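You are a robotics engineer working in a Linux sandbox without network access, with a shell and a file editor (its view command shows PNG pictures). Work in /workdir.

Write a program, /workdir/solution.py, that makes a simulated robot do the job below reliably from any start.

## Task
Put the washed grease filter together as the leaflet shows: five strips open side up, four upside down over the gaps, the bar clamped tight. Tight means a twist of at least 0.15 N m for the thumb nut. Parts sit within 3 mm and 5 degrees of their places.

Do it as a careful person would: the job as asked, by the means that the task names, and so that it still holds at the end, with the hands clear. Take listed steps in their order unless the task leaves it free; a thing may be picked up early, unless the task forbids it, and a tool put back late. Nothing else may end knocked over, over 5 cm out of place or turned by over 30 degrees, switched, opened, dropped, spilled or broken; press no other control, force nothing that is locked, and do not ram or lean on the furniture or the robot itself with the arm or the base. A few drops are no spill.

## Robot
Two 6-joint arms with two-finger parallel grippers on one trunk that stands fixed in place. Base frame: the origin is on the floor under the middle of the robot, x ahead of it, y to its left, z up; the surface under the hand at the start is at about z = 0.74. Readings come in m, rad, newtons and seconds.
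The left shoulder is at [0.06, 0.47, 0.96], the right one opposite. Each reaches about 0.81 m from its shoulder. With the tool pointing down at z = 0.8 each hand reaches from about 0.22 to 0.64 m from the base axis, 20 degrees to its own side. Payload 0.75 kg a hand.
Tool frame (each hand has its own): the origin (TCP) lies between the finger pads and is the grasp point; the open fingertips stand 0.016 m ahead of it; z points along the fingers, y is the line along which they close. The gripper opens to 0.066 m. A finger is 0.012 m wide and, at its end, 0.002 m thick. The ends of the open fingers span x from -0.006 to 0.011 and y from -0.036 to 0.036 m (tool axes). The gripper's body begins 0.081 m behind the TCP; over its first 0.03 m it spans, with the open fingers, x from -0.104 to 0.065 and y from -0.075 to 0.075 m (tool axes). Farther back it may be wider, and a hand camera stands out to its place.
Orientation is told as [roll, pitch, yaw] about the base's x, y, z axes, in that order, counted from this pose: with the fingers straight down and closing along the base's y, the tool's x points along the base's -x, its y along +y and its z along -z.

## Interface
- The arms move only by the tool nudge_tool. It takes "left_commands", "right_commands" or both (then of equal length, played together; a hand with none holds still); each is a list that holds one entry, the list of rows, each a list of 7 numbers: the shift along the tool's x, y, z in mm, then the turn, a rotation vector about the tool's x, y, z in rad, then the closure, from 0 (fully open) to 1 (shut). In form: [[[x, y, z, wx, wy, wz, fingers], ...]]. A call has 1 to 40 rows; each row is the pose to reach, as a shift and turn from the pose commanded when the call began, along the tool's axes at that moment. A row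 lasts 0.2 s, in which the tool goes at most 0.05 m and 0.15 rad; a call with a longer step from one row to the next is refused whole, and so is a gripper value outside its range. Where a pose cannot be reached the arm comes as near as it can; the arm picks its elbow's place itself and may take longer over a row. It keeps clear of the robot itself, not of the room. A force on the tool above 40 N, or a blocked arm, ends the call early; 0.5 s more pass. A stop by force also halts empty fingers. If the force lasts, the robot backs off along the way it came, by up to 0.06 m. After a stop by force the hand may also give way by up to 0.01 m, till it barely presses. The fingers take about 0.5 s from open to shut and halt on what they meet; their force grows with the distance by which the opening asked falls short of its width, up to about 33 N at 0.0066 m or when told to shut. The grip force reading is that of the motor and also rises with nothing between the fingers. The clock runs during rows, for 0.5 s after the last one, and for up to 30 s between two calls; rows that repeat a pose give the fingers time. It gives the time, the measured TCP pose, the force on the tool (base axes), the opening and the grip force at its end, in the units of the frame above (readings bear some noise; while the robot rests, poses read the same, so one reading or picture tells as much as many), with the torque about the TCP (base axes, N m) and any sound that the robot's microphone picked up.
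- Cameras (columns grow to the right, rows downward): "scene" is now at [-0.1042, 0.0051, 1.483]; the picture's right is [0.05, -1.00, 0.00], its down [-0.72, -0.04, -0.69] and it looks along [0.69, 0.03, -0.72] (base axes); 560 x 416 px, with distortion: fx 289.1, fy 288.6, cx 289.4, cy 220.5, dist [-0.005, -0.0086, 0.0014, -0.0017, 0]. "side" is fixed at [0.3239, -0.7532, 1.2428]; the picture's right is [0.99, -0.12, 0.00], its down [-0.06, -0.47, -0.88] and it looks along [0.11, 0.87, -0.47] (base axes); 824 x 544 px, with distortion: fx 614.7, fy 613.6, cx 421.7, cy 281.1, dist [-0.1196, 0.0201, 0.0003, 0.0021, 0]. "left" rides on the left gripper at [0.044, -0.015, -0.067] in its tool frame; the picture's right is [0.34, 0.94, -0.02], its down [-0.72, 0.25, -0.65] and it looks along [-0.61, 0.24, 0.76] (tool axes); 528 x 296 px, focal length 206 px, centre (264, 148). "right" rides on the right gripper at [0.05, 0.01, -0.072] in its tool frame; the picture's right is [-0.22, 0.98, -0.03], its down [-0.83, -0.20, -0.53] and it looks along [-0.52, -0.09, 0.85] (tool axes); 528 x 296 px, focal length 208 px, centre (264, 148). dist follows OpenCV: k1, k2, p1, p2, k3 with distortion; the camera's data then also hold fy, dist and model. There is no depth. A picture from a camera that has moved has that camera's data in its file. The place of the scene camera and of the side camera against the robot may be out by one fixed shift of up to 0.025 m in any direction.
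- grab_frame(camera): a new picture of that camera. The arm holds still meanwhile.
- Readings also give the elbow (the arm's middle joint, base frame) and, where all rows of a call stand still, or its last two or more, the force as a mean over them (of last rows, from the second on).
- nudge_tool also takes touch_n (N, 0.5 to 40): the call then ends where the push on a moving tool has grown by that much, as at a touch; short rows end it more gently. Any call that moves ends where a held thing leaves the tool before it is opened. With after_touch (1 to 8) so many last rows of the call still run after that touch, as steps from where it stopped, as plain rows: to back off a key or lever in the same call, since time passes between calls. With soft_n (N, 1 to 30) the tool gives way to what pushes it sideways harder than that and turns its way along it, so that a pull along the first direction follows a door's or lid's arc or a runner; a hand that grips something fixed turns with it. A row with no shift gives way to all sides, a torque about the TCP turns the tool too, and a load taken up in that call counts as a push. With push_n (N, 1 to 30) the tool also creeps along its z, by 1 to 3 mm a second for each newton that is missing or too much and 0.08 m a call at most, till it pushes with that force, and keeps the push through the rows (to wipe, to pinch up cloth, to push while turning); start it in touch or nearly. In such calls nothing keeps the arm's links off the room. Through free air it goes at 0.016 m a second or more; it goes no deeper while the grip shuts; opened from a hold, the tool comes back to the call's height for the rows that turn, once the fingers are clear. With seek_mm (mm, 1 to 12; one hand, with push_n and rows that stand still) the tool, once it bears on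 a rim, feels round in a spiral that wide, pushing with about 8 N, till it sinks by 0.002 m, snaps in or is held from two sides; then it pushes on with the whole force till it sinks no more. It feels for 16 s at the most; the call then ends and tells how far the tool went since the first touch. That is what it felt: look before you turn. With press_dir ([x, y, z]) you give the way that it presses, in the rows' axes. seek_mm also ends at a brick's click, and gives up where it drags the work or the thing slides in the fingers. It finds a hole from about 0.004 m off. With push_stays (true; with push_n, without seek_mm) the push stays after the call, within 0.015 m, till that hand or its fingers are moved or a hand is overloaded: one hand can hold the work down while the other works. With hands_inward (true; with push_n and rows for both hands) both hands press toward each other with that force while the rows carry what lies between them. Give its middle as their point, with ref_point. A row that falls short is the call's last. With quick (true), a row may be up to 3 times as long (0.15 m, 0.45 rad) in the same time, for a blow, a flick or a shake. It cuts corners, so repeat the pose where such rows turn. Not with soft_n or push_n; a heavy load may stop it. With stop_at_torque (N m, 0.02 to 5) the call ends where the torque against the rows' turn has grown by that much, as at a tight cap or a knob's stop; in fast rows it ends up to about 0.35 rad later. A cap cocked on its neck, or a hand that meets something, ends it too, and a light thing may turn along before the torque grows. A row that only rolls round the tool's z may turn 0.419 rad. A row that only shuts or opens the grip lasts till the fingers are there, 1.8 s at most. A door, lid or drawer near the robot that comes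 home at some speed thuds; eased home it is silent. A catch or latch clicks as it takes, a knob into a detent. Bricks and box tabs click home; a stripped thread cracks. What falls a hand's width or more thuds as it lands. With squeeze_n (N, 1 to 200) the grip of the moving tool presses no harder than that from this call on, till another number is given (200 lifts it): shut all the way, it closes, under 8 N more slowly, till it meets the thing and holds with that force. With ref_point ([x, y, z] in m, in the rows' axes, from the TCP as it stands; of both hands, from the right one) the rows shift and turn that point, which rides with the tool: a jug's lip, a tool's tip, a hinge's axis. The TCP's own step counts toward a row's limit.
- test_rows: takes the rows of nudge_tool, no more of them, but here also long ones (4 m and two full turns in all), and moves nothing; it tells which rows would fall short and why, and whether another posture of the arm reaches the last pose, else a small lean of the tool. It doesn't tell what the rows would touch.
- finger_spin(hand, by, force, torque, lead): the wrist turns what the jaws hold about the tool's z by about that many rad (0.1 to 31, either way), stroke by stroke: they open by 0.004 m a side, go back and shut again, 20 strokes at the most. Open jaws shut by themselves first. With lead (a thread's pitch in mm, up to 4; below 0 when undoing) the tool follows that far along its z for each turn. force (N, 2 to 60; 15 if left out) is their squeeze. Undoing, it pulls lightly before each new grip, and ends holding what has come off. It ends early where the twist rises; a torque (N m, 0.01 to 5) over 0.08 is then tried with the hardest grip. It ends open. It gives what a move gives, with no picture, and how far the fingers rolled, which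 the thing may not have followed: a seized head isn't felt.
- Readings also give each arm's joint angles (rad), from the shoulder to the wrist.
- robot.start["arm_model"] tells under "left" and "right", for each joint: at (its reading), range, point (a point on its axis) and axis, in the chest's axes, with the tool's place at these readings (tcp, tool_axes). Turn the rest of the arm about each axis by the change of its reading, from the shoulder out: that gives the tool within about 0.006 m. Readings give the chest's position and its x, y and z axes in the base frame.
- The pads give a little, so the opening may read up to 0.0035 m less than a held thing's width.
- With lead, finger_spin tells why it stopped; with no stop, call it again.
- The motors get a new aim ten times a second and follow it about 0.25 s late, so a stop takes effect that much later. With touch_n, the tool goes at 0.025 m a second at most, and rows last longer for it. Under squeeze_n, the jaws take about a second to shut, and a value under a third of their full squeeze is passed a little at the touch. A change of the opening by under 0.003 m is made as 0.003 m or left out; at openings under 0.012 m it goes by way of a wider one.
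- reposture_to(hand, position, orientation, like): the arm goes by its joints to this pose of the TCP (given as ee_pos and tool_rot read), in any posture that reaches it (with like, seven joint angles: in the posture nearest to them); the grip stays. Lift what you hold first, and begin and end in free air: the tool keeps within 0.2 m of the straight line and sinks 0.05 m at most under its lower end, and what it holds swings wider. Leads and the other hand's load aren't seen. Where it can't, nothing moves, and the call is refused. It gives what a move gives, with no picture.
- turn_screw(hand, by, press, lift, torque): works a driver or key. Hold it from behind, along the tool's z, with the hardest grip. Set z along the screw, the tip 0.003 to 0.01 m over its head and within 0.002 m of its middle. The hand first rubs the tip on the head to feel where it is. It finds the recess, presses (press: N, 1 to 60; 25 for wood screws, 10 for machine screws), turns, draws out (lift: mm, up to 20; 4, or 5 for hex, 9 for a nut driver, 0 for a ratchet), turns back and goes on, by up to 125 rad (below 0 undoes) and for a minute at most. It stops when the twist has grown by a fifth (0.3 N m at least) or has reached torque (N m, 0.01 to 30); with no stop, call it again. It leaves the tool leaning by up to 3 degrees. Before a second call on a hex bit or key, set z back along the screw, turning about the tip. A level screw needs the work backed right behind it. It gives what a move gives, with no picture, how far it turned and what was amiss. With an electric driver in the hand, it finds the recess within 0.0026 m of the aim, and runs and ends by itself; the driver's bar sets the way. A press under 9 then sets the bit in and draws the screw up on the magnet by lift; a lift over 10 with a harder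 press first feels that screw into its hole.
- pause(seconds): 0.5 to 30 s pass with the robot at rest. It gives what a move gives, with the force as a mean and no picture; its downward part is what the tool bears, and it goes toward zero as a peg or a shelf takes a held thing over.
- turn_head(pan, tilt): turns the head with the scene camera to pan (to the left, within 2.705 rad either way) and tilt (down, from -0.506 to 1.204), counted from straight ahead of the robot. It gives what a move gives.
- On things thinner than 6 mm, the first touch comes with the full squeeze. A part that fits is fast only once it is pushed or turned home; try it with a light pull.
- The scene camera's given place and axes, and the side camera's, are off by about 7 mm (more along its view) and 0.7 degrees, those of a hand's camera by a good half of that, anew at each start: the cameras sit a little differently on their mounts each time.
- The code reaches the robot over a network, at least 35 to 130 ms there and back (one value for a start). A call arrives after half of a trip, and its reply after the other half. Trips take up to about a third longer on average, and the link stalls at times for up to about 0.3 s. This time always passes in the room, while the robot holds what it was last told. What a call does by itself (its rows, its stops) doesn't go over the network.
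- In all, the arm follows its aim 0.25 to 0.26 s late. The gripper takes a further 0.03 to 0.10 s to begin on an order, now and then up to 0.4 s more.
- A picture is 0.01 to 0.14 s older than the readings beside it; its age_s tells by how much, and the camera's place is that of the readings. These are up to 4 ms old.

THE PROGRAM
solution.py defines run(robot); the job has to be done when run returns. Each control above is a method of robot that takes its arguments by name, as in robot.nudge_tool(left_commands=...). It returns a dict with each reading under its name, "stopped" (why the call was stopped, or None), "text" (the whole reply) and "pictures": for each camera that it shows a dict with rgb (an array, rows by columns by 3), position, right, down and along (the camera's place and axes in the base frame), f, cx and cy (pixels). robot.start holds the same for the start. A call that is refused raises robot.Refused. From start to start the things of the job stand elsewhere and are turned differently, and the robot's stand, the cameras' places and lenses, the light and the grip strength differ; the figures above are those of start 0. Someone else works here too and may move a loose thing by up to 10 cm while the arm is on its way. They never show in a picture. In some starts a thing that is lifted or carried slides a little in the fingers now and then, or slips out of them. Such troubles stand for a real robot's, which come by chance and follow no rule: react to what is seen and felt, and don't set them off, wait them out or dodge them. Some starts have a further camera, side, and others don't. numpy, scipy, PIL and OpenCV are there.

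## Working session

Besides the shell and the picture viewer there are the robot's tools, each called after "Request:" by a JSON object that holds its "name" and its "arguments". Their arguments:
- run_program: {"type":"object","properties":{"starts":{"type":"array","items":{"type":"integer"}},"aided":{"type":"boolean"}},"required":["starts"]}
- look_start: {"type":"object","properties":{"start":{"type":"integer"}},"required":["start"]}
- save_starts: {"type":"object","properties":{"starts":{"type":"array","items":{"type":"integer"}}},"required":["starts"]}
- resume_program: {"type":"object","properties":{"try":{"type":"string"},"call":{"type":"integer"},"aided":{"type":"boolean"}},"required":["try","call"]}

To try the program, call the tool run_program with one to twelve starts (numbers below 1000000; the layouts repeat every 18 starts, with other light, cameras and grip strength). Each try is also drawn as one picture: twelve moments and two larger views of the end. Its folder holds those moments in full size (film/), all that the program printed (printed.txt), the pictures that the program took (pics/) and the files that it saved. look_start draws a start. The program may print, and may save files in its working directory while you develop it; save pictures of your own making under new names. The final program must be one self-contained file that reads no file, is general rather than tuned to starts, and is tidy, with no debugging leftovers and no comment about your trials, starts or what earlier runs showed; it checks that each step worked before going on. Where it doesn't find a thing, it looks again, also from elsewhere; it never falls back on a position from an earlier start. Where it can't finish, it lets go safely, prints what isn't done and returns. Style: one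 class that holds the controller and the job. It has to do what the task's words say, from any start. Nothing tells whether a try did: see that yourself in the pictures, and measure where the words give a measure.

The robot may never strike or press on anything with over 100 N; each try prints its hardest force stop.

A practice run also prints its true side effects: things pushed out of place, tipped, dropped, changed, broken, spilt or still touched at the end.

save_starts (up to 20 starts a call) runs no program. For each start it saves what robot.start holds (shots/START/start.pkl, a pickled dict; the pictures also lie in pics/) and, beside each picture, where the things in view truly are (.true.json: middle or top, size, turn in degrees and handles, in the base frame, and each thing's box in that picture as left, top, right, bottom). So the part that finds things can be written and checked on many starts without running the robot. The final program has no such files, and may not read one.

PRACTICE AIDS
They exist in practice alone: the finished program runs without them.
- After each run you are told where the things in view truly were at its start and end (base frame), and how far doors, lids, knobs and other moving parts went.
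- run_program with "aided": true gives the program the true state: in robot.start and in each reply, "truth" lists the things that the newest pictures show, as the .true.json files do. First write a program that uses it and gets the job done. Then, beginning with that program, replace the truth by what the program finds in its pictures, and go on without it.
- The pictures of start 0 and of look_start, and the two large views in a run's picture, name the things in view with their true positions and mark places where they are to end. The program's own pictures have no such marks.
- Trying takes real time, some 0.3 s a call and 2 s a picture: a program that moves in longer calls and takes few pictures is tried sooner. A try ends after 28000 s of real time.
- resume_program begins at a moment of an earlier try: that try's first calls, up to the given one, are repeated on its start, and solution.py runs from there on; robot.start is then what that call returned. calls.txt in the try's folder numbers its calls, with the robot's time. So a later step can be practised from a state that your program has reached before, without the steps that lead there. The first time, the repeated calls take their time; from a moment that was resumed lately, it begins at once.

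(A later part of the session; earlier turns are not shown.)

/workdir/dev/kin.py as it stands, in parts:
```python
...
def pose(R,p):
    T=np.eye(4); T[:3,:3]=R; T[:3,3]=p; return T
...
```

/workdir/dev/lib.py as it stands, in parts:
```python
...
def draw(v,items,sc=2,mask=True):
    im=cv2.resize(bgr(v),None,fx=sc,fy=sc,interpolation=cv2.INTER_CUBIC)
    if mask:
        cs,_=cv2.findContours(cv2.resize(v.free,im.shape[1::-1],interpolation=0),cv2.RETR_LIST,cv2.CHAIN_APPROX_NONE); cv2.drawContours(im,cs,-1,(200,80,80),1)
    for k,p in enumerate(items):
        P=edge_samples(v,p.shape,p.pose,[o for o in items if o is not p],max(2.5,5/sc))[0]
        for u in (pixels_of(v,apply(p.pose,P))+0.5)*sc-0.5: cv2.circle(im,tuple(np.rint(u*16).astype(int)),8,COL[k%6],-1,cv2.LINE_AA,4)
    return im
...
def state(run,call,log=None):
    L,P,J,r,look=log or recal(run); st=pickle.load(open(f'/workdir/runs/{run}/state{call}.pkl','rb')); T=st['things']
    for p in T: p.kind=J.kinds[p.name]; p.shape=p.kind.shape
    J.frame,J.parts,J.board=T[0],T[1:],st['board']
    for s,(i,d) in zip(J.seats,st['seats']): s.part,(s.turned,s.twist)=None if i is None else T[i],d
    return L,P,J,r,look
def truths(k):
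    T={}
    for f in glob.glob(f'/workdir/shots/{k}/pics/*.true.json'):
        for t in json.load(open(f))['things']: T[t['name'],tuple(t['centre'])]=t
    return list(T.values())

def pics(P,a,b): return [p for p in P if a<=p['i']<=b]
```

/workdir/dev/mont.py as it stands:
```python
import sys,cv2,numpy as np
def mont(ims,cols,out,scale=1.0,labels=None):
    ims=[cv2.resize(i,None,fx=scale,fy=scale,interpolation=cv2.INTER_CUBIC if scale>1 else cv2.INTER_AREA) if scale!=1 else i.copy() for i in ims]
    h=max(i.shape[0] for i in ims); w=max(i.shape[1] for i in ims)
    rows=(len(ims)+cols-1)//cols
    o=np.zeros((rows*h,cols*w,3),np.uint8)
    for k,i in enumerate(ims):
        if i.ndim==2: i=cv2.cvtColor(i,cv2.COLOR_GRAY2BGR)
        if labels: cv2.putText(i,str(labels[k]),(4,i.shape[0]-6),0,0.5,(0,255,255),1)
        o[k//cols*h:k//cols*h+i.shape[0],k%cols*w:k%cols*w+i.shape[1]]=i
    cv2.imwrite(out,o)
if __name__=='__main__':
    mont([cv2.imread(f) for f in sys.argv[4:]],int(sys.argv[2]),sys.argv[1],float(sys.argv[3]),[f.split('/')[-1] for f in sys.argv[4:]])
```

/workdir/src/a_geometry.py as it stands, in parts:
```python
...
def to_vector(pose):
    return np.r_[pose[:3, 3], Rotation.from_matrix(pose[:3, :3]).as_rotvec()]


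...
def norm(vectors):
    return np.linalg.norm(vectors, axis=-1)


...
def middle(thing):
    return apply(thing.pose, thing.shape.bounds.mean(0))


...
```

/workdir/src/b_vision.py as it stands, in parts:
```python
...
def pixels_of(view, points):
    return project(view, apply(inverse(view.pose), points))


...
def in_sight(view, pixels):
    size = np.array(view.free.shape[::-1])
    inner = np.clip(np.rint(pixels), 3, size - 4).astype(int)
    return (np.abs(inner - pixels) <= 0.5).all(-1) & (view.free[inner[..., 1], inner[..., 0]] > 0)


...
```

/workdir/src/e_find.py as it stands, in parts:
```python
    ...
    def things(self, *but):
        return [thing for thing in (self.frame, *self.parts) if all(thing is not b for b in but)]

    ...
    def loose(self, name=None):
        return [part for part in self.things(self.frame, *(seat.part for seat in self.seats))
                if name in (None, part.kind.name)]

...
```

View /workdir/runs/022_start16/film.png

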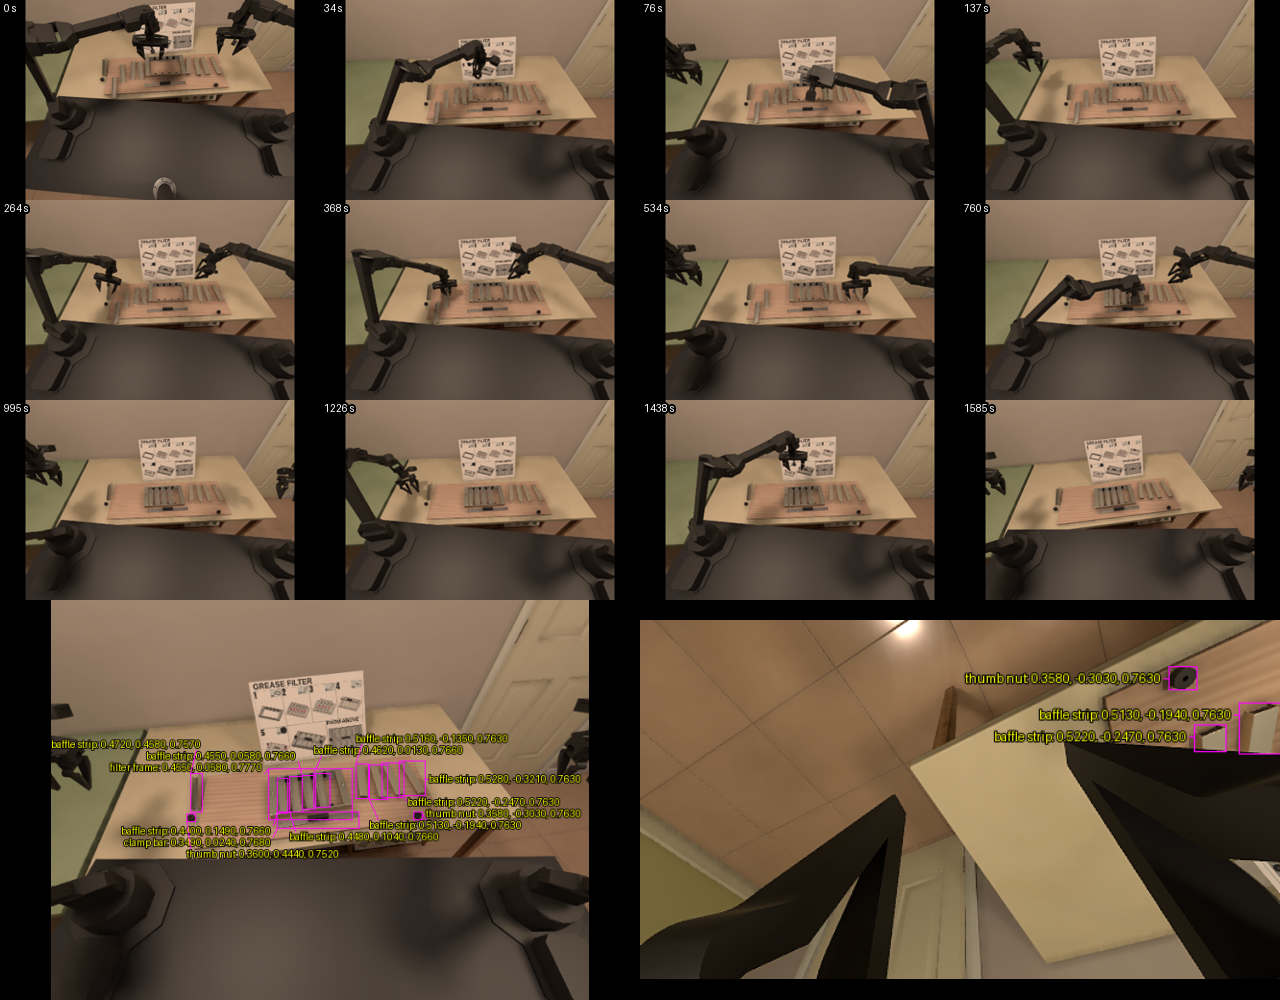

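```bash
cd /workdir; cat src/b_vision.py
```

```text
# ---------------------------------------------------------------- pictures

def view_of(picture):
    """A picture without distortion, with its camera."""
    focal = np.array([picture["f"], picture.get("fy", picture["f"])])
    centre = np.array([picture["cx"], picture["cy"]]) - 0.5
    rgb = np.ascontiguousarray(picture["rgb"])
    if picture.get("dist") is not None:
        matrix = np.array([[focal[0], 0, centre[0]], [0, focal[1], centre[1]], [0, 0, 1]])
        rgb = cv2.undistort(rgb, matrix, np.array(picture["dist"], float))
    lab = cv2.cvtColor(rgb.astype(np.float32) / 255, cv2.COLOR_RGB2Lab)
    gain = np.clip(70 / max(np.percentile(lab[..., 0], 85), 1), 0.8, 2.0)
    axes = Rotation.from_matrix(np.c_[picture["right"], picture["down"], picture["along"]])
    return Record(lab=lab * np.float32(gain * np.array([1, 1.5, 1.5])), focal=focal, centre=centre,
                  pose=rigid(axes.as_matrix(), picture["position"]),
                  free=np.ones(lab.shape[:2], np.uint8), field=None)


def project(view, points):
    """Pixels of points given in the camera's axes."""
    return points[..., :2] / np.maximum(points[..., 2:], 1e-3) * view.focal + view.centre


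def pixels_of(view, points):
    return project(view, apply(inverse(view.pose), points))


def read(image, pixels, method=cv2.INTER_LINEAR):
    pixels = np.float32(pixels)
    return cv2.remap(image, pixels[..., 0], pixels[..., 1], method, borderMode=cv2.BORDER_REPLICATE)


def in_sight(view, pixels):
    size = np.array(view.free.shape[::-1])
    inner = np.clip(np.rint(pixels), 3, size - 4).astype(int)
    return (np.abs(inner - pixels) <= 0.5).all(-1) & (view.free[inner[..., 1], inner[..., 0]] > 0)


def blank_out(view, hulls):
    """Marks what lies behind these convex bodies as unseen."""
    for hull in hulls:
        points = apply(inverse(view.pose), hull)
        if points[:, 2].mean() > 0:
            outline = cv2.convexHull(np.int32(np.rint(project(view, points))))
            cv2.fillConvexPoly(view.free, outline, 0)
            cv2.polylines(view.free, [outline], True, 0, 8)


def without(view, hull):
    """A copy of a view with one more body blanked out."""
    view = Record(**{**vars(view), "free": view.free.copy(), "field": None})
    blank_out(view, [hull])
    return view


def doubled(normals):
    return np.c_[normals[:, 0] ** 2 - normals[:, 1] ** 2, 2 * normals.prod(1)]


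def edge_field(view):
    """For each pixel the edge's strength, 0 to 1, as a vector at twice the angle of its normal."""
    if view.field is None:
        smooth = cv2.GaussianBlur(view.lab, (0, 0), 0.7)
        gx, gy = cv2.Sobel(smooth, -1, 1, 0) / 8, cv2.Sobel(smooth, -1, 0, 1) / 8
        field = np.dstack([(gx * gx - gy * gy).sum(2), 2 * (gx * gy).sum(2)])
        field = cv2.GaussianBlur(field, (0, 0), 0.7)
        view.field = field * (view.free / (norm(field) + 5.0))[..., None]
    return view.field


def hidden(points, eye, shape):
    """Which points the shape hides from the eye, all in the shape's axes."""
    rays = eye - points
    rays = np.where(np.abs(rays) < 1e-9, 1e-9, rays)
    a = (shape.solids[:, 0] + 1.5e-4 - points[:, None]) / rays[:, None]
    b = (shape.solids[:, 1] - 1.5e-4 - points[:, None]) / rays[:, None]
    covered = (np.maximum(a, b).min(2).clip(max=1) > np.minimum(a, b).max(2).clip(min=0)).any(1)
    for x, radius, foot, top in shape.rods:
        a, b = (np.array([[foot + 1.5e-4], [top - 1.5e-4]]) - points[:, 2]) / rays[:, 2]
        enter, leave = np.minimum(a, b).clip(min=0), np.maximum(a, b).clip(max=1)
        start, way = points[:, :2] - (x, 0), rays[:, :2]
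        nearest = np.clip(-(start * way).sum(1) / (way * way).sum(1), enter, leave)
        covered |= (leave > enter) & (norm(start + nearest[:, None] * way) < 0.97 * radius)
    return covered


def edge_samples(view, shape, pose, others=(), spacing=6):
    """Points on the edges that the view shows, in the shape's axes, their directions and edges."""
    to_camera = inverse(view.pose) @ pose
    eye, edges = inverse(to_camera)[:3, 3], [shape.edges]
    for x, radius, foot, top in shape.rods:
        a, b = radius * unit(np.array([-eye[1], eye[0] - x]))
        edges.append([[(x + s * a, s * b, foot), (x + s * a, s * b, top)] for s in (-1, 1)])
    edges = np.concatenate(edges)
    ends = apply(to_camera, edges)
    depth = np.maximum(ends[..., 2], 0.05)
    length = norm(np.diff(ends[..., :2] / depth[..., None], axis=1)[:, 0]) * view.focal[0]
    counts = np.clip(np.ceil(length / spacing - 0.25), 0, 150).astype(int)
    index = np.repeat(np.arange(len(edges)), counts)
    t = (np.arange(len(index)) - (np.cumsum(counts) - counts)[index] + 0.5) / counts[index]
    t = t * depth[index, 0] / (t * depth[index, 0] + (1 - t) * depth[index, 1])
    directions = edges[index, 1] - edges[index, 0]
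    points = edges[index, 0] + directions * t[:, None]
    seen = apply(to_camera, points)
    keep = (seen[:, 2] > 0.03) & in_sight(view, project(view, seen))
    keep[keep] = ~hidden(points[keep], eye, shape)
    for other in others:
        into = inverse(other.pose) @ pose
        keep[keep] = ~hidden(apply(into, points[keep]), apply(into, eye), other.shape)
    return points[keep], unit(directions[keep]), index[keep]


def edge_normals(view, pose, points, directions):
    pixels = pixels_of(view, apply(pose, points))
    along = unit(pixels_of(view, apply(pose, points + 1e-4 * directions)) - pixels)
    return pixels, along[:, ::-1] * (-1, 1)


def edge_peaks(view, pixels, normals, reach, rising=False):
    """Where along each normal the colour changes fastest, and how far each such place counts."""
    steps = np.arange(-reach - 1.5, reach + 1.6, 0.5)
    line = pixels[:, None] + steps[:, None] * normals[:, None]
    along = (normals[:, ::-1] * (1, -1))[:, None]
    profile = np.mean([read(view.lab, line + k * along, cv2.INTER_CUBIC) for k in (-1.5, 0, 1.5)], 0)
    slope = (profile[:, 4:] + profile[:, 3:-1] - profile[:, 1:-3] - profile[:, :-4]) / 3
    slope = slope[..., 0].clip(min=0) if rising else norm(slope)
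    a, b, c = slope[:, :-2], slope[:, 1:-1], slope[:, 2:]
    peak = np.where((b > a) & (b >= c), b, 0)
    offsets = steps[3:-3] + (peak > 0) * 0.25 * (c - a) / np.maximum(2 * b - a - c, 1e-6)
    return offsets, peak ** 2 / (peak ** 2 + 4) * np.sqrt(peak / (peak.max(1, keepdims=True) + 1e-6))


def align(views, sampler, pose, expected, root, widths=(2.0, 1.3, 0.9, 0.7), rising=False):
    """Draws a model's edges onto those in the pictures, held back toward the expected pose."""
    stiffness = np.linalg.inv(root @ root.T)
    for width in widths:
        batches = []
        for view in views:
            points, directions = sampler(view, pose)
            if len(points):
                pixels, normals = edge_normals(view, pose, points, directions)
                peaks = edge_peaks(view, pixels, normals, np.ceil(2.5 * width + 1), rising)
                batches.append((view, points, pixels, normals, *peaks))
        if not batches:
            return Record(pose=pose, score=0.0, count=0, information=np.zeros((6, 6)))
        for _ in range(4):
            information, pull, matched = np.zeros((6, 6)), np.zeros(6), []
            for view, points, pixels, normals, offsets, strengths in batches:
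                to_camera = inverse(view.pose) @ pose
                seen = apply(to_camera, points)
                misses = offsets - ((project(view, seen) - pixels) * normals).sum(1)[:, None]
                votes = strengths * np.exp(-0.5 * (misses / width) ** 2)
                total = votes.sum(1)
                weights = total / (total + 0.25)
                slope = normals * view.focal / seen[:, 2:]
                slope = np.c_[slope, -(slope * seen[:, :2]).sum(1) / seen[:, 2]] @ to_camera[:3, :3]
                jacobian = np.c_[slope, np.cross(points, slope)]
                weighted = jacobian.T * weights / (2 * width) ** 2
                information += weighted @ jacobian
                pull += weighted @ ((votes * misses).sum(1) / (total + 1e-9))
                matched.extend(weights)
            pull -= stiffness @ to_vector(inverse(expected) @ pose)
            pose = pose @ from_vector(np.linalg.solve(information + stiffness, pull))
    return Record(pose=pose, score=np.mean(matched), count=len(matched), information=information)


def refine(views, shape, pose, root, others=(), expected=None, **options):
    def sampler(view, at):
        return edge_samples(view, shape, at, others)[:2]
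    return align(views, sampler, pose, pose if expected is None else expected, root, **options)


def edge_votes(view, pose, points, directions):
    """How clearly, 0 to 1, the picture has an edge at each of these points along its direction."""
    pixels, normals = edge_normals(view, pose, points, directions)
    offsets, strengths = edge_peaks(view, pixels, normals, 2)
    votes = (strengths * np.exp(-0.5 * offsets ** 2)).sum(1).clip(max=1)
    agreement = (unit(read(edge_field(view), pixels[None])[0]) * doubled(normals)).sum(1)
    return np.sqrt(votes) * agreement.clip(min=0)


def support(views, shape, pose, others=()):
    """How well the pictures bear out a pose, 0 to 1. A short edge that is missing counts too."""
    totals, counts = np.zeros((2, len(shape.edges) + 2 * len(shape.rods)))
    for view in views:
        points, directions, index = edge_samples(view, shape, pose, others, 4)
        if len(points):
            np.add.at(totals, index, edge_votes(view, pose, points, directions))
            np.add.at(counts, index, 1)
    if counts.sum() < 12:
        return 0.0
    proof = np.exp(np.average(np.log((totals + 0.5) / (counts + 1)), weights=counts / (counts + 12)))
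    return proof * min(0.4 + darkness(views, apply(pose, shape.dark)), 1) if len(shape.dark) else proof


def hollowness(views, shape, pose):
    """How clearly slanting views show the corners of a strip's floor, as only an open one can."""
    length, width, _ = shape.bounds[1]
    votes = [0.5]
    for view in best_views(views, shape, pose, 8):
        eye = apply(inverse(pose), view.pose[:3, 3])
        points = np.linspace((-0.8 * length, 0, 0.001), (0.8 * length, 0, 0.001), 20)
        points[:, 1] = -0.94 * width * np.sign(eye[1])
        if 0.3 < abs(eye[1]) / eye[2] < 1.2:
            seen = in_sight(view, pixels_of(view, apply(pose, points)))
            votes.extend(edge_votes(view, pose, points, np.array([1, 0, 0]))[seen])
    return np.mean(votes)


def right_way_up(views, part):
    """A factor on a strip's proof for whether it looks as open or as closed as it should."""
    if "strip" not in part.kind.name:
        return 1.0
    hollow = hollowness(views, part.shape, part.pose)
    return min(0.35 + hollow, 1) if "lower" in part.kind.name else min(1.25 - hollow, 0.9)


def best_views(views, shape, pose, count):
    """The views that show most of a shape, from near and from above."""
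    def worth(view):
        way = view.pose[:3, 3] - pose[:3, 3]
        seen = in_sight(view, pixels_of(view, apply(pose, corners(shape.bounds))))
        return (seen.mean() - 0.3) * way[2] / norm(way) ** 2
    return [view for view in sorted(views, key=worth, reverse=True)[:count] if worth(view) > 0]


def search(views, shape, pose, root, others=(), draws=1500):
    """The best fit within a spread around pose: random trials, narrowed down, then aligned."""
    batches, random = [], np.random.default_rng(0)
    for view in views:
        points, directions, _ = edge_samples(view, shape, pose, others)
        keep = random.permutation(len(points))[:max(60, 300 // len(views))]
        if len(keep) > 5:
            _, normals = edge_normals(view, pose, points[keep], directions[keep])
            batches.append((view, np.float32(points[keep]), np.float32(doubled(normals))))
    trials = random.normal(size=(draws, root.shape[1]))
    for blur, scatter in ((3.0, 0.4), (2.0, 0.2), (1.4, 0.1), (1.0, 0.05), (0.8, 0.0)):
        moves = trials @ root.T
        turns = Rotation.from_rotvec(moves[:, 3:]).as_matrix()
        score, count = np.zeros(len(moves)), 1
        for view, points, wanted in batches:
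            to_camera = inverse(view.pose) @ pose
            seen = points @ np.float32(to_camera[:3, :3] @ turns).transpose(0, 2, 1)
            seen += np.float32(apply(to_camera, moves[:, :3]))[:, None]
            field = read(cv2.GaussianBlur(edge_field(view), (0, 0), blur), project(view, seen))
            score += (field[..., 0] * wanted[:, 0] + field[..., 1] * wanted[:, 1]).clip(min=0).sum(1)
            count += len(points)
        trials = trials[np.argsort(0.002 * (trials ** 2).sum(1) - score / count)[:30]]
        if scatter:
            trials = np.repeat(trials, 20, axis=0)
            trials = trials + scatter * random.normal(size=trials.shape)
    fits = [refine(views, shape, pose @ from_vector(root @ trial), root, others, pose)
            for trial in (trials[0], trials[15])]
    return max(fits, key=lambda fit: fit.score)


def best_fit(views, shape, guesses, others, margin):
    """The proof and pose of the best of some searches; later ones must be better by a margin."""
    best = (-1.0, None)
    for guess, root in guesses:
        pose = search(views, shape, guess, root, others).pose
        proof = support(views, shape, pose, others)
        if proof > best[0] + margin:
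            best = (proof, pose)
    return best


def fit_fingers(view, gap):
    """The tool's pose as a hand camera shows it, from the fingers' dark silhouette."""
    points, directions = finger_outline(gap)
    _, normals = edge_normals(view, np.eye(4), points, directions)
    place = np.zeros(3)
    for step, blur in ((0.003, 4.0), (0.0007, 1.5)):
        light = cv2.GaussianBlur(np.minimum(view.lab[..., 0], 40), (0, 0), blur)
        trials = place + step * np.array(list(itertools.product(range(-6, 7), repeat=3)))
        pixels = pixels_of(view, points + trials[:, None])
        contrast = read(light, pixels + blur * normals) - read(light, pixels - blur * normals)
        place = trials[contrast.mean(1).argmax()]
    root = adjoint(view.pose) @ spread(0.005, 0.006, 0.005, 0.005)
    return align([view], lambda *_: (points, directions), shift(*place), np.eye(4), root,
                 (3.0, 2.0, 1.2, 0.7, 0.5), rising=True)


def darkness(views, points):
    """The share of the sightings of these points in which they look black."""
    shades = []
    for view in views:
        pixels = pixels_of(view, points)
        shades.extend(read(view.lab, pixels[None])[0, in_sight(view, pixels), 0])
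    return np.mean(np.array(shades) < 45) if shades else 1.0


def plan_view(views, area, height, cell=0.002):
    """The views' edges and colours laid onto a level plane, steep and near views counting most."""
    x, y = np.meshgrid(np.arange(*area[0], cell), np.arange(*area[1], cell))
    grid = np.float32(np.dstack([x, y, np.full_like(x, height)]))
    field, colour, total = np.zeros(x.shape, complex), np.zeros(grid.shape), np.zeros(x.shape)
    for view in views:
        pixels = pixels_of(view, grid)
        distance = norm(grid - view.pose[:3, 3])
        weight = in_sight(view, pixels) * (view.pose[2, 3] - height) ** 3 / distance ** 4
        edge = read(edge_field(view), pixels)
        normal = np.sqrt(edge[..., 0] + 1j * edge[..., 1])
        along_y, along_x = np.gradient(pixels[..., 0] - 1j * pixels[..., 1])
        normal = (normal * along_x).real + 1j * (normal * along_y).real
        field += weight * norm(edge) * (normal / (np.abs(normal) + 1e-9)) ** 2
        colour += weight[..., None] * read(view.lab, pixels)
        total += weight
    return Record(field=field / (total + 0.1), colour=np.float32(colour / (total[..., None] + 1e-9)),
                  seen=total > 0.1, corner=np.array([area[0][0], area[1][0]]), cell=cell)


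def turned(plan, angle):
    """Lays a plan's x along a heading: a function for its images, and one from pixels to places."""
    rows, columns = plan.field.shape
    rotation = turn(z=angle)[:2, :2]
    size = np.int32(np.abs(rotation.T) @ (columns, rows))
    matrix = np.c_[rotation, np.array([columns, rows]) / 2 - rotation @ size / 2]

    def warp(image):
        return cv2.warpAffine(np.float32(image), matrix, tuple(size),
                              flags=cv2.INTER_LINEAR | cv2.WARP_INVERSE_MAP)
    return warp, lambda column, row: plan.corner + plan.cell * matrix @ (column, row, 1)


def line_evidence(plan, angle):
    """How much each cell of a plan looks like an edge along this heading."""
    strength = np.abs(plan.field)
    agreement = -(plan.field * np.exp(-2j * angle)).real / (strength + 1e-9)
    return strength * agreement.clip(min=0) ** 3


def best_pair(evidence, unlike, spacing):
    """The strength and the rows of two edges about so far apart, with the sought hue between."""
    rows = np.arange(len(evidence))
    steps = evidence * (np.roll(unlike, 5, 0) - np.roll(unlike, -5, 0))
    steps = np.convolve(steps.sum(1), (1, 2, 1), "same")
    strength = np.outer(steps.clip(min=0), -steps) * (np.abs((rows - rows[:, None]) / spacing - 1) < 0.06)
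    return strength.max(), *np.unravel_index(strength.argmax(), strength.shape)


def summits(score, count):
    rows, columns = np.nonzero((score >= cv2.dilate(score, np.ones((7, 7)))) & (score > 0.05))
    best = np.argsort(-score[rows, columns])[:count]
    return zip(score[rows, columns][best], columns[best], rows[best])


def rectangles(plan, half_length, half_width, count, headings=(0, np.pi)):
    """The likeliest level poses, at height nought, of a rectangle's outline in a plan."""
    a, b, found = round(half_length / plan.cell), round(half_width / plan.cell), []
    for angle in np.arange(*headings, 0.004 / half_length):
        warp, place = turned(plan, angle)
        sides = cv2.blur(warp(line_evidence(plan, angle)), (2 * a + 1, 3))
        ends = cv2.blur(warp(line_evidence(plan, angle + np.pi / 2)), (5, 2 * b + 1))
        score = (np.sqrt(np.abs(np.roll(sides, b, 0) * np.roll(sides, -b, 0)))
                 + max(0.25, b / a) * (np.roll(ends, a, 1) + np.roll(ends, -a, 1)))
        found += [(value, shift(*place(column, row)) @ turn(z=angle))
                  for value, column, row in summits(score, count)]
    chosen = []
    for _, pose in sorted(found, key=lambda entry: -entry[0]):
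        offsets = [np.abs(inverse(other) @ pose) for other in chosen]
        if all(o[0, 3] > 0.03 or o[1, 3] > 0.008 or o[1, 0] > 0.2 for o in offsets):
            chosen.append(pose)
        if len(chosen) == count:
            break
    return chosen


def dark_spots(plan, radius, count):
    """The likeliest places of a black disc in a plan."""
    light = np.float32(np.where(plan.seen, plan.colour[..., 0], 30).clip(25, 55) / 30)
    radius /= plan.cell
    size = 2 * int(1.5 * radius) + 1
    around = cv2.morphologyEx(light, cv2.MORPH_CLOSE,
                              cv2.getStructuringElement(cv2.MORPH_ELLIPSE, (size, size)))
    score = cv2.GaussianBlur(around - light, (0, 0), 0.6 * radius)
    return [shift(*(plan.corner + plan.cell * np.array([column, row])))
            for _, column, row in summits(score, count)]
```

```bash
cd /workdir; export OMP_NUM_THREADS=1; cat > dev/t8.py <<'E'
from lib import *
L,P,J,r,look=state('022_start16',568)
for p in J.loose(): print(p.kind.name,'%.2f'%p.proof,middle(p).round(3),to_vector(p.pose)[3:])
print(J.level,J.board.pose,J.board.shape.bounds,J.frame.pose)
for t in L[0]['truth']: print(t['name'],t['centre'],t.get('tilt'),t.get('yaw'))
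V=[look(p) for p in pics(P,495,568)]
c=np.array([0.472,0.458,0.757])
near=sorted([v for v in V if in_sight(v,pixels_of(v,c[None]))[0]],key=lambda v:norm(v.pose[:3,3]-c))[:6]
ims=[draw(v,J.things(),1.25) for v in near]
cv2.imwrite('/workdir/v/a.png',np.vstack([np.hstack(ims[k:k+2]) for k in range(0,len(ims)//2*2,2)]))
E
cd dev; python3 t8.py
```

```text
nut 0.89 [0.37 0.44 0.75] [0. 0. 0.]
upper strip 0.86 [ 0.51 -0.2   0.76] [-0.    0.    0.08]
upper strip 0.83 [ 0.53 -0.33  0.76] [ 0.   -0.    0.22]
nut 0.82 [ 0.36 -0.31  0.76] [ 0. -0.  0.]
upper strip 0.81 [ 0.52 -0.14  0.76] [-0.    0.    3.11]
upper strip 0.76 [ 0.52 -0.25  0.76] [ 0.   -0.    0.16]
lower strip 1.04 [0.44 0.13 0.75] [-0.   -0.    0.16]
bar 0.74 [0.35 0.02 0.77] [-0.   -0.    1.72]
0.7543970823031411 [[-0.12 -0.99  0.    0.45]
 [ 0.99 -0.12  0.    0.02]
 [ 0.    0.    1.    0.75]
 [ 0.    0.    0.    1.  ]] [[-0.4  -0.15 -0.  ]
 [ 0.4   0.15  0.  ]] [[-0.15 -0.99  0.    0.46]
 [ 0.99 -0.15  0.    0.05]
 [ 0.    0.    1.    0.75]
 [ 0.    0.    0.    1.  ]]
filter frame [0.495, 0.033, 0.777] 0 -82.0
baffle strip [0.458, 0.2, 0.763] 0 104.0
baffle strip [0.451, 0.251, 0.763] 0 98.0
baffle strip [0.418, 0.317, 0.763] 0 106.0
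baffle strip [0.303, 0.346, 0.763] 0 -78.0
baffle strip [0.472, 0.458, 0.757] 23 106.0
baffle strip [0.516, -0.132, 0.763] 180 -94.0
baffle strip [0.512, -0.193, 0.763] 180 -85.0
baffle strip [0.522, -0.247, 0.763] 180 -81.0
baffle strip [0.528, -0.321, 0.763] 180 -77.0
clamp bar [0.349, 0.024, 0.768] 0 99.0
thumb nut [0.36, 0.444, 0.752] 0 68.0
thumb nut [0.358, -0.303, 0.763] 0 -89.0
filter parts board [0.453, 0.027, 0.749] 0 -82.0
leaflet [0.746, 0.05, 0.876] 0 -78.0
```

View /workdir/v/a.png

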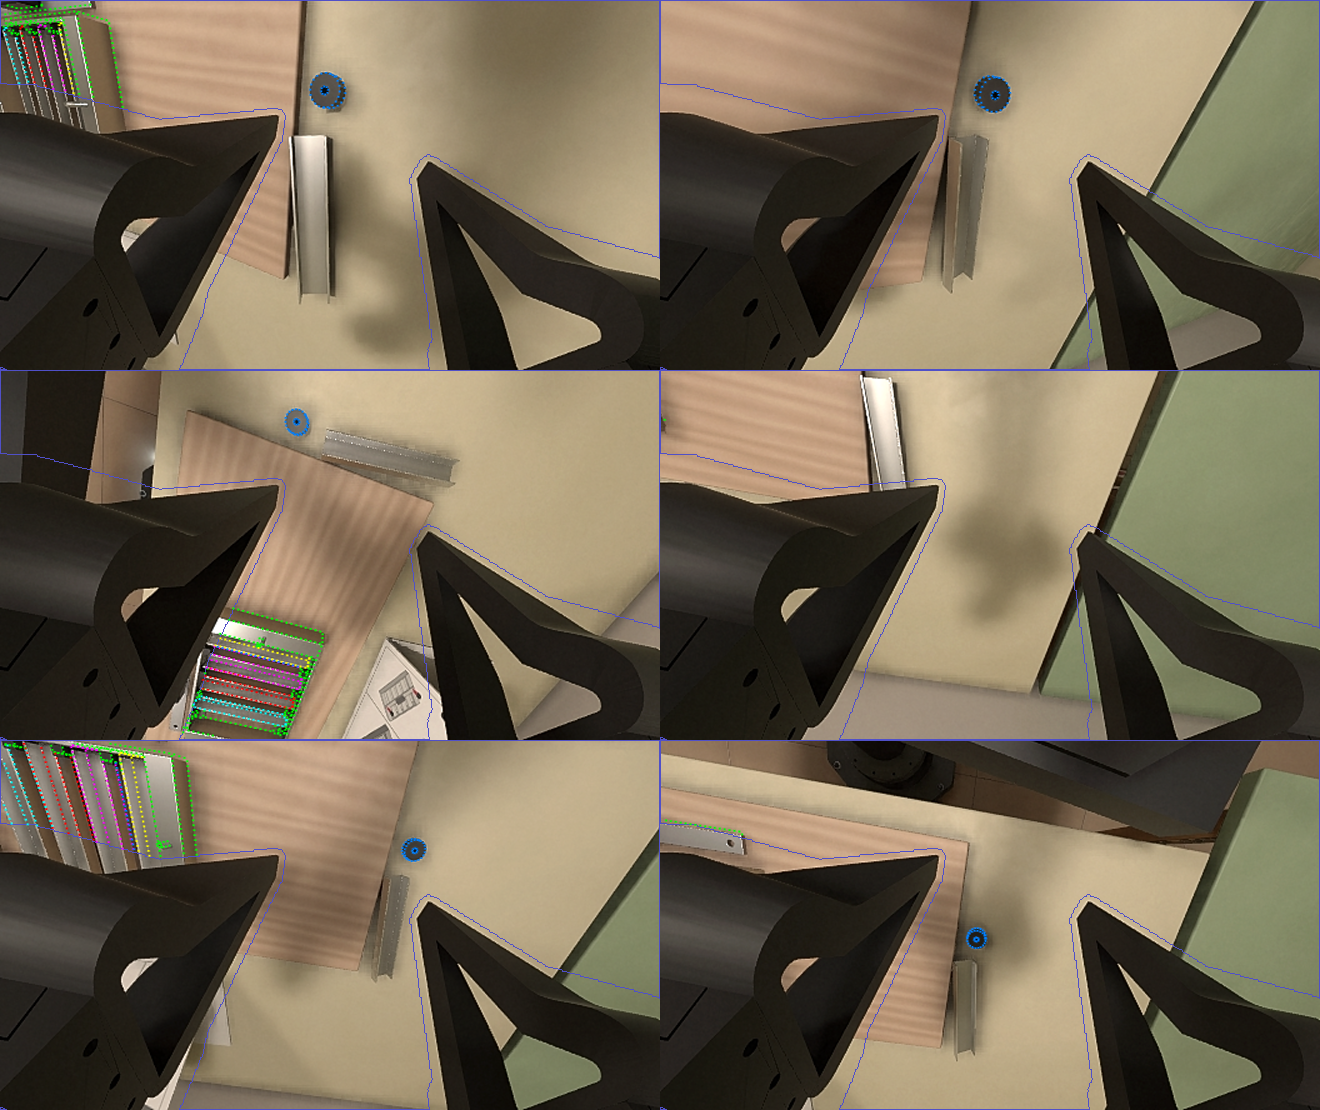

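```bash
cd /workdir; export OMP_NUM_THREADS=1; cat > dev/t8.py <<'E'
from lib import *
ks=sorted(int(k) for k in os.listdir('/workdir/shots'))
print(ks)
for k in ks:
    T=truths(k); odd=[(t['name'][:8],t['tilt'],t['centre']) for t in T if t['tilt'] not in (0,180,1,179) and t['name']!='leaflet']
    s=[t for t in T if t['name']=='baffle strip']
    if odd or len(s)!=9 or sum(t['tilt']>90 for t in s)!=4 or any(t['tilt']>90 for t in T if t['name']!='baffle strip'): print(k,k%18,len(s),sum(t['tilt']>90 for t in s),odd,[t['name'] for t in T if t['name']!='baffle strip' and t['tilt']>90])
E
cd dev; python3 t8.py
```

```text
[0, 1, 2, 3, 4, 5, 6, 7, 8, 9, 10, 11, 12, 13, 14, 15, 16, 17, 18, 19, 20, 21, 36, 37, 1000, 5001]
0 0 9 4 [('baffle s', 7, [0.473, 0.478, 0.757])] []
1 1 9 4 [('thumb nu', 27, [0.405, -0.403, 0.741])] []
3 3 9 4 [('baffle s', 7, [0.519, 0.453, 0.754]), ('thumb nu', 26, [0.442, -0.37, 0.749])] []
6 6 9 4 [('baffle s', 5, [0.638, 0.489, 0.746])] []
8 8 9 4 [('baffle s', 7, [0.392, 0.449, 0.76])] []
10 10 9 4 [('baffle s', 11, [0.266, 0.59, 0.767])] []
15 15 9 4 [('baffle s', 5, [0.522, 0.55, 0.765])] []
16 16 9 4 [('baffle s', 23, [0.472, 0.458, 0.757])] []
18 0 9 4 [('baffle s', 7, [0.473, 0.478, 0.757])] []
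19 1 9 4 [('thumb nu', 27, [0.405, -0.403, 0.741])] []
21 3 9 4 [('baffle s', 7, [0.519, 0.453, 0.754]), ('thumb nu', 26, [0.442, -0.37, 0.749])] []
36 0 9 4 [('baffle s', 7, [0.473, 0.478, 0.757])] []
37 1 9 4 [('thumb nu', 27, [0.405, -0.403, 0.741])] []
1000 10 9 4 [('baffle s', 11, [0.266, 0.59, 0.767])] []
5001 15 9 4 [('baffle s', 5, [0.522, 0.55, 0.765])] []
```

```bash
cd /workdir; awk '/MOVE upper/{f=1} f' runs/022_start7/printed.txt | grep -v -E "^   [lunb] [01]\.|^ *$|own|down|gap" | cut -c1-130 | head -150
```

```text
MOVE upper strip right cost 1.1 lean 0.00 [0. 0. 4.] [ 0.34 -0.23] call 254
   found err [ 0.4  0.2 -0.5] tilt 0/180 0.89 0.80 moved 1.4
   settle 2 [ 0.5 -0.8 -2. ]
   hold 0.92 [-1.7 -0.   1.5 -3.3  2.4 -0. ] err [-1.6  2.1 -2.4] tilt 1/180
MOVE upper strip left cost 5.6 lean -0.68 [-28.   0.   4.] [0.4  0.32] call 271
   found err [-0.5  0.4 -2.1] tilt 0/180 0.85 0.77 moved 1.7
   settle 2 [-0.6  0.5 -0.7]
Setback: the left arm stopped short: stopped in row 18 (left hand): the held thing left the tool; the commanded pose is now the me
   at call 281
   refind [0.57 0.57 0.3  0.28 0.3  0.24 0.27]
   frame 0.57 1265 [ 0.  -0.   0.1]
   seated 0.60 [-0.3  0.  -0.3  3.2  0.9  0.3] TRUE [-1.4  0.1 11. ]
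   seated 0.80 [ 0.   0.1 -0.2  0.9  1.6 -4. ] TRUE [-0.6  0.5 11. ]
   seated 0.80 [ 0.  -0.7 -0.  -2.2  0.   1.6] TRUE [ 0.  0. 11.]
   seated 0.80 [-0.   0.1 -0.3  1.4  0.9 -0.3] TRUE [-0.4 -0.3 11. ]
   seated 0.78 [-0.  -0.1 -0.1 -1.3  0.6  1.2] TRUE [ 0.2 -0.9 11. ]
stock
restock
MOVE upper strip left cost 0.5 lean -0.16 [14. -0.  4.] seat 69 call 350
   found err [-1.   1.1 -1.6] tilt 3/180 0.88 0.79 moved 0.5
   settle 2 [ 0.9 -0.2 -0.1]
   frame 0.57 405 [-0.  -0.4  4.4]
   hold 0.87 [ 0.5 -0.4 -0.1 -0.8 -5.3  0.9] err [-1.2  0.1  0. ] tilt 0/178
   settle 1 [ 0.6 -0.3  0.9  0.5 -0.2  0.4]
   in [-1.2 -3.   1.7] [-0.2, -1.3, 2.9]
   in [ 2.  -2.4  2.4] [2.2, -1.8, 6.5]
 2.9 2.9 2.8 0.4
   frame 0.60 653 [ 0.1 -0.8 -6.6]
   UNSEATED 0.85 [-0.2 -3.8 -0.2  7.1  0.8 -1.3] TRUE [ 3.1 -0.1 19. ]
MOVE upper strip left cost 0.0 lean 0.00 [0. 0. 4.] seat 69 call 380
   found err [ 0.3  0.4 -1.2] tilt 0/173 0.89 0.80 moved 0.8
   settle 3 [ 0.4  0.  -0.2]
   frame 0.57 362 [0.6 0.5 1.8]
   hold 0.86 [  0.3  -0.1  -1.  -11.3  -5.4  -0.3] err [-0.8 -1.  -0.2] tilt 1/179
   settle 1 [ 0.   0.4 -1.6  0.   0.4 -1.5]
   in [1.7 1.5 0.4] [-6.1, 5.2, 1.4]
   in [ 0.6 -1.6  2.5] [-8.3, 3.7, 5.9]
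 1.7 1.8 1.8 1.9 2.0 1.2 0.4
   frame 0.61 622 [0.2 0.2 0.4]
   UNSEATED 0.88 [-0.3 -3.8  0.1  8.   0.9 -1.4] TRUE [ 3.9 -1.5 19. ]
MOVE upper strip left cost 0.0 lean 0.00 [0. 0. 4.] seat 69 call 411
   found err [-1.2 -0.5 -1.1] tilt 1/173 0.87 0.78 moved 0.7
   settle 1 [ 0.8 -0.5  1.1]
   frame 0.56 365 [0.4 0.4 2.4]
   hold 0.84 [  0.7  -0.3  -0.9 -18.5 -11.4  -0.1] err [-0.8  0.  -0.1] tilt 2/179
   settle 1 [ 0.3 -0.1 -0.6  0.2  0.4 -0.4]
   in [1.9 0.4 0.9] [-5.8, 5.2, 1.8]
   in [ 0.2 -1.4  2.5] [-7.4, 5.4, 4.2]
 1.5 1.6 1.7 1.7 1.8 1.6 1.4 0.7
   frame 0.61 632 [ 0.5 -0.1 -0.3]
   UNSEATED 0.89 [-0.4 -3.5 -0.1  2.4  1.3 -2.1] TRUE [ 2.9 -1.4 19. ]
MOVE upper strip left cost 0.0 lean 0.00 [0. 0. 4.] seat 69 call 441
   found err [-0.9  0.1 -1.3] tilt 0/176 0.91 0.82 moved 0.7
   settle 1 [-0.4 -0.3  0.2]
   frame 0.54 373 [-0.2  0.   0.6]
   hold 0.86 [ -0.1  -0.4  -0.6  -6.4 -12.    1.4] err [-0.6 -0.3 -0.4] tilt 1/177
   settle 1 [ 0.5 -0.3 -0.8  0.4 -0.2 -0.8]
   in [1.8 0.7 0.8] [-5.4, 4.1, 0.9]
   in [ 0.2 -1.1  2.4] [-7.6, 4.3, 2.9]
 1.2 1.3 1.4 1.7 1.8 1.7 1.6 0.9
   frame 0.60 624 [ 0.5  0.2 -0.1]
   UNSEATED 0.84 [-0.3 -4.   0.   9.7  0.9 -1.3] TRUE [ 2.9 -1.5 19. ]
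MOVE upper strip left cost 0.0 lean 0.00 [0. 0. 4.] seat 69 call 472
   found err [-0.9  0.2 -0.9] tilt 5/171 0.91 0.81 moved 0.9
   settle 1 [ 0.9 -0.4  0.4]
   frame 0.56 374 [-0.3 -0.2  0.2]
   hold 0.85 [-0.1 -0.1 -0.5 -9.1 -9.3  2.8] err [-1.  -0.7  0.2] tilt 1/178
   settle 3 [-0.4  0.1 -0.5 -0.3  0.1 -0.5]
   in [1.7 0.2 2.2] [-5.4, 4.5, 0.9]
   in [ 0.  -1.8  2.4] [-7.1, 4.5, 3.0]
 1.8 1.7 1.7 1.8 1.7 0.9 0.7 -0.2
   frame 0.61 620 [0.3 0.1 1.2]
   UNSEATED 0.87 [-0.4 -2.4 -0.2 -2.8 -0.2 -7.3] TRUE [ 2.9 -1.6 19. ]
MOVE upper strip left cost 0.0 lean 0.00 [0. 0. 4.] seat 69 call 504
   found err [-0.6 -0.7 -1.2] tilt 0/180 0.90 0.81 moved 0.6
   settle 1 [-0.3 -0.5  0.3]
   frame 0.55 373 [-0.1 -0.2 -0.9]
   hold 0.88 [  0.1  -0.2  -0.6 -16.3 -11.6  -1.8] err [-0.9 -0.1  0.3] tilt 1/180
   settle 1 [-0.7 -0.3 -0.8 -0.7 -0.2 -0.7]
   in [1.5 0.  1.6] [-6.3, 4.3, 1.4]
   in [ 0.1 -2.3  2.4] [-7.8, 5.0, 4.5]
 2.4 2.3 2.2 2.2 2.0 0.2
   frame 0.61 622 [0.1 0.1 1.3]
   UNSEATED 0.91 [-0.2 -3.  -0.1 -2.9  0.9 -1.1] TRUE [ 3.1 -0.6 19. ]
MOVE upper strip left cost 0.0 lean 0.00 [0. 0. 4.] seat 69 call 532
   found err [-0.2 -0.1 -0.8] tilt 0/179 0.93 0.84 moved 0.2
   settle 1 [ 0.1 -0.8 -0. ]
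   frame 0.56 367 [0.2 0.1 1.2]
   hold 0.84 [  0.   -0.4  -1.1 -10.  -11.9  -0.6] err [-0.3 -1.   1.2] tilt 1/179
   settle 3 [-0.3  0.4  0.9 -0.2  0.1  0.6]
   in [1.8 0.2 2.3] [-6.4, 5.1, 1.2]
   in [ 0.3 -2.1  3.2] [-7.1, 4.2, 2.6]
 2.2 2.0 1.1 1.0 1.0 0.7 0.7
   frame 0.59 616 [ 0.3  0.2 -0.7]
   UNSEATED 0.90 [ -0.2  -2.1  -0.2  -3.7   1.2 -14.5] TRUE [ 2.1 -0.4 19. ]
MOVE upper strip left cost 0.0 lean 0.00 [0. 0. 4.] seat 69 call 563
   found err [-0.2 -0.3 -1.1] tilt 0/180 0.92 0.82 moved 0.4
   settle 1 [ 0.2 -0.3  1.4]
   frame 0.55 375 [-0.1  0.1  0.3]
   hold 0.86 [ -0.5  -0.5   0.7  -2.3 -18.6   1.3] err [-0.8 -1.   0.8] tilt 1/180
   settle 2 [-0.3  0.2 -0.4 -0.3  0.2 -0.7]
   in [1.7 0.8 1.9] [-5.3, 3.0, 0.9]
   in [ 0.5 -1.2  3.2] [-7.1, 5.1, 4.2]
 1.4 1.5 1.6 1.7 1.7 1.7 1.1 0.2
   frame 0.61 623 [ 0.3 -0.1  0.9]
   UNSEATED 0.90 [-0.3 -3.6 -0.1  2.9  0.7 -1. ] TRUE [ 3.9 -1.9 19. ]
MOVE upper strip left cost 0.0 lean 0.00 [0. 0. 4.] seat 69 call 594
   found err [-1.5 -0.9 -1. ] tilt 0/175 0.91 0.82 moved 0.5
   settle 1 [0.1 0.6 0.7]
   frame 0.54 372 [-0.1  0.  -0.5]
   hold 0.86 [ -0.2   0.1  -0.7   4.2 -14.5  -0. ] err [-1.4 -0.  -0.8] tilt 1/176
   settle 1 [-0.2  0.4 -0.  -0.2  0.3 -0.3]
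   in [1.6 0.6 1.6] [-5.5, 5.6, 1.8]
   in [-0.1 -0.8  2.6] [-7.8, 4.4, 4.7]
 0.8 0.8 0.8 0.9 0.9 1.0 1.0 1.0
   frame 0.62 621 [0.5 0.1 0.8]
   seated 0.88 [ -0.3  -0.4  -0.2  -5.5   1.8 -11.1] TRUE [-0.1 -1.1 19. ]
MOVE frame left cost 0.2 lean 0.00 [121. -28.  20.] [0.42 0.01] call 625
   frame 0.59 326 [-0.4 -0.2 -2. ]
   settle 1 [ 0.3 -0.3  1.3]
   frame 0.63 669 [-0.7  1.2 -1.8]
MOVE upper strip right cost 0.0 lean 0.00 [0. 0. 4.] seat -69 call 642
   found err [ 0.8  0.1 -2. ] tilt 0/180 0.86 0.77 moved 0.6
   settle 2 [-1.  -0.5 -2.1]
   frame 0.58 344 [ 0.4  0.2 -0.4]
   hold 0.91 [ -0.1  -0.4   0.2  -7.8 -12.3  -7. ] err [ 1.3 -0.2 -1.4] tilt 1/180
   settle 3 [0.1 0.4 0.8 0.2 0.1 1. ]
   in [ 2.6 -1.2  1.2] [-8.4, -9.8, 1.5]
   in [-0.3  0.7  0.9] [-10.6, -10.8, 1.2]
 -0.7 -0.6
   frame 0.64 617 [-0.4  0.4 -0.2]
   seated 0.92 [ 0.  -1.4 -0.7  0.8  0.3 -2.6] TRUE [ 1.1  1.4 19. ]
   seated 0.93 [-0.4 -0.2 -0.4 -1.6 -1.5 -4.1] TRUE [ 1.1 -0.9 19. ]
MOVE upper strip right cost 0.2 lean -0.16 [0. 0. 4.] seat -23 call 670
   found err [ 0.2  0.2 -1.5] tilt 0/180 0.88 0.79 moved 0.6
   settle 2 [ 0.3 -0.6 -0.3]
   frame 0.60 423 [ 0.2 -0.5 -1.2]
   hold 0.91 [  0.   -0.3   0.3  -7.2 -15.4  -1.2] err [-0.3  0.1 -1.5] tilt 1/180
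   settle 2 [-0.5 -0.7 -0.7 -0.5 -0.3 -1.5]
   in [ 2.6 -2.   0.9] [-7.5, -11.7, 0.8]
   in [-0.2 -1.   1.6] [-9.2, -12.8, 2.4]
 0.9 -0.3
   frame 0.65 621 [-0.2  0.4  0.6]
   seated 0.91 [-0.  -1.3 -0.8  2.6  3.  -0.8] TRUE [ 0.9  0.4 19. ]
   seated 0.90 [-0.8 -0.5 -0.8  2.7  1.3 -7.8] TRUE [ 0.3 -1.6 19. ]
   seated 0.90 [ -0.6  -0.6  -0.7  -0.6   0.5 -10.7] TRUE [ 0.9 -1.8 19. ]
MOVE upper strip right cost 0.9 lean 0.32 [0. 0. 4.] seat 23 call 697
   found err [-0.5  0.9 -1.7] tilt 0/180 0.88 0.78 moved 1.1
   settle 3 [0.2 1.3 0.2]
   frame 0.67 393 [ 0.2 -0.8 -0.6]
```

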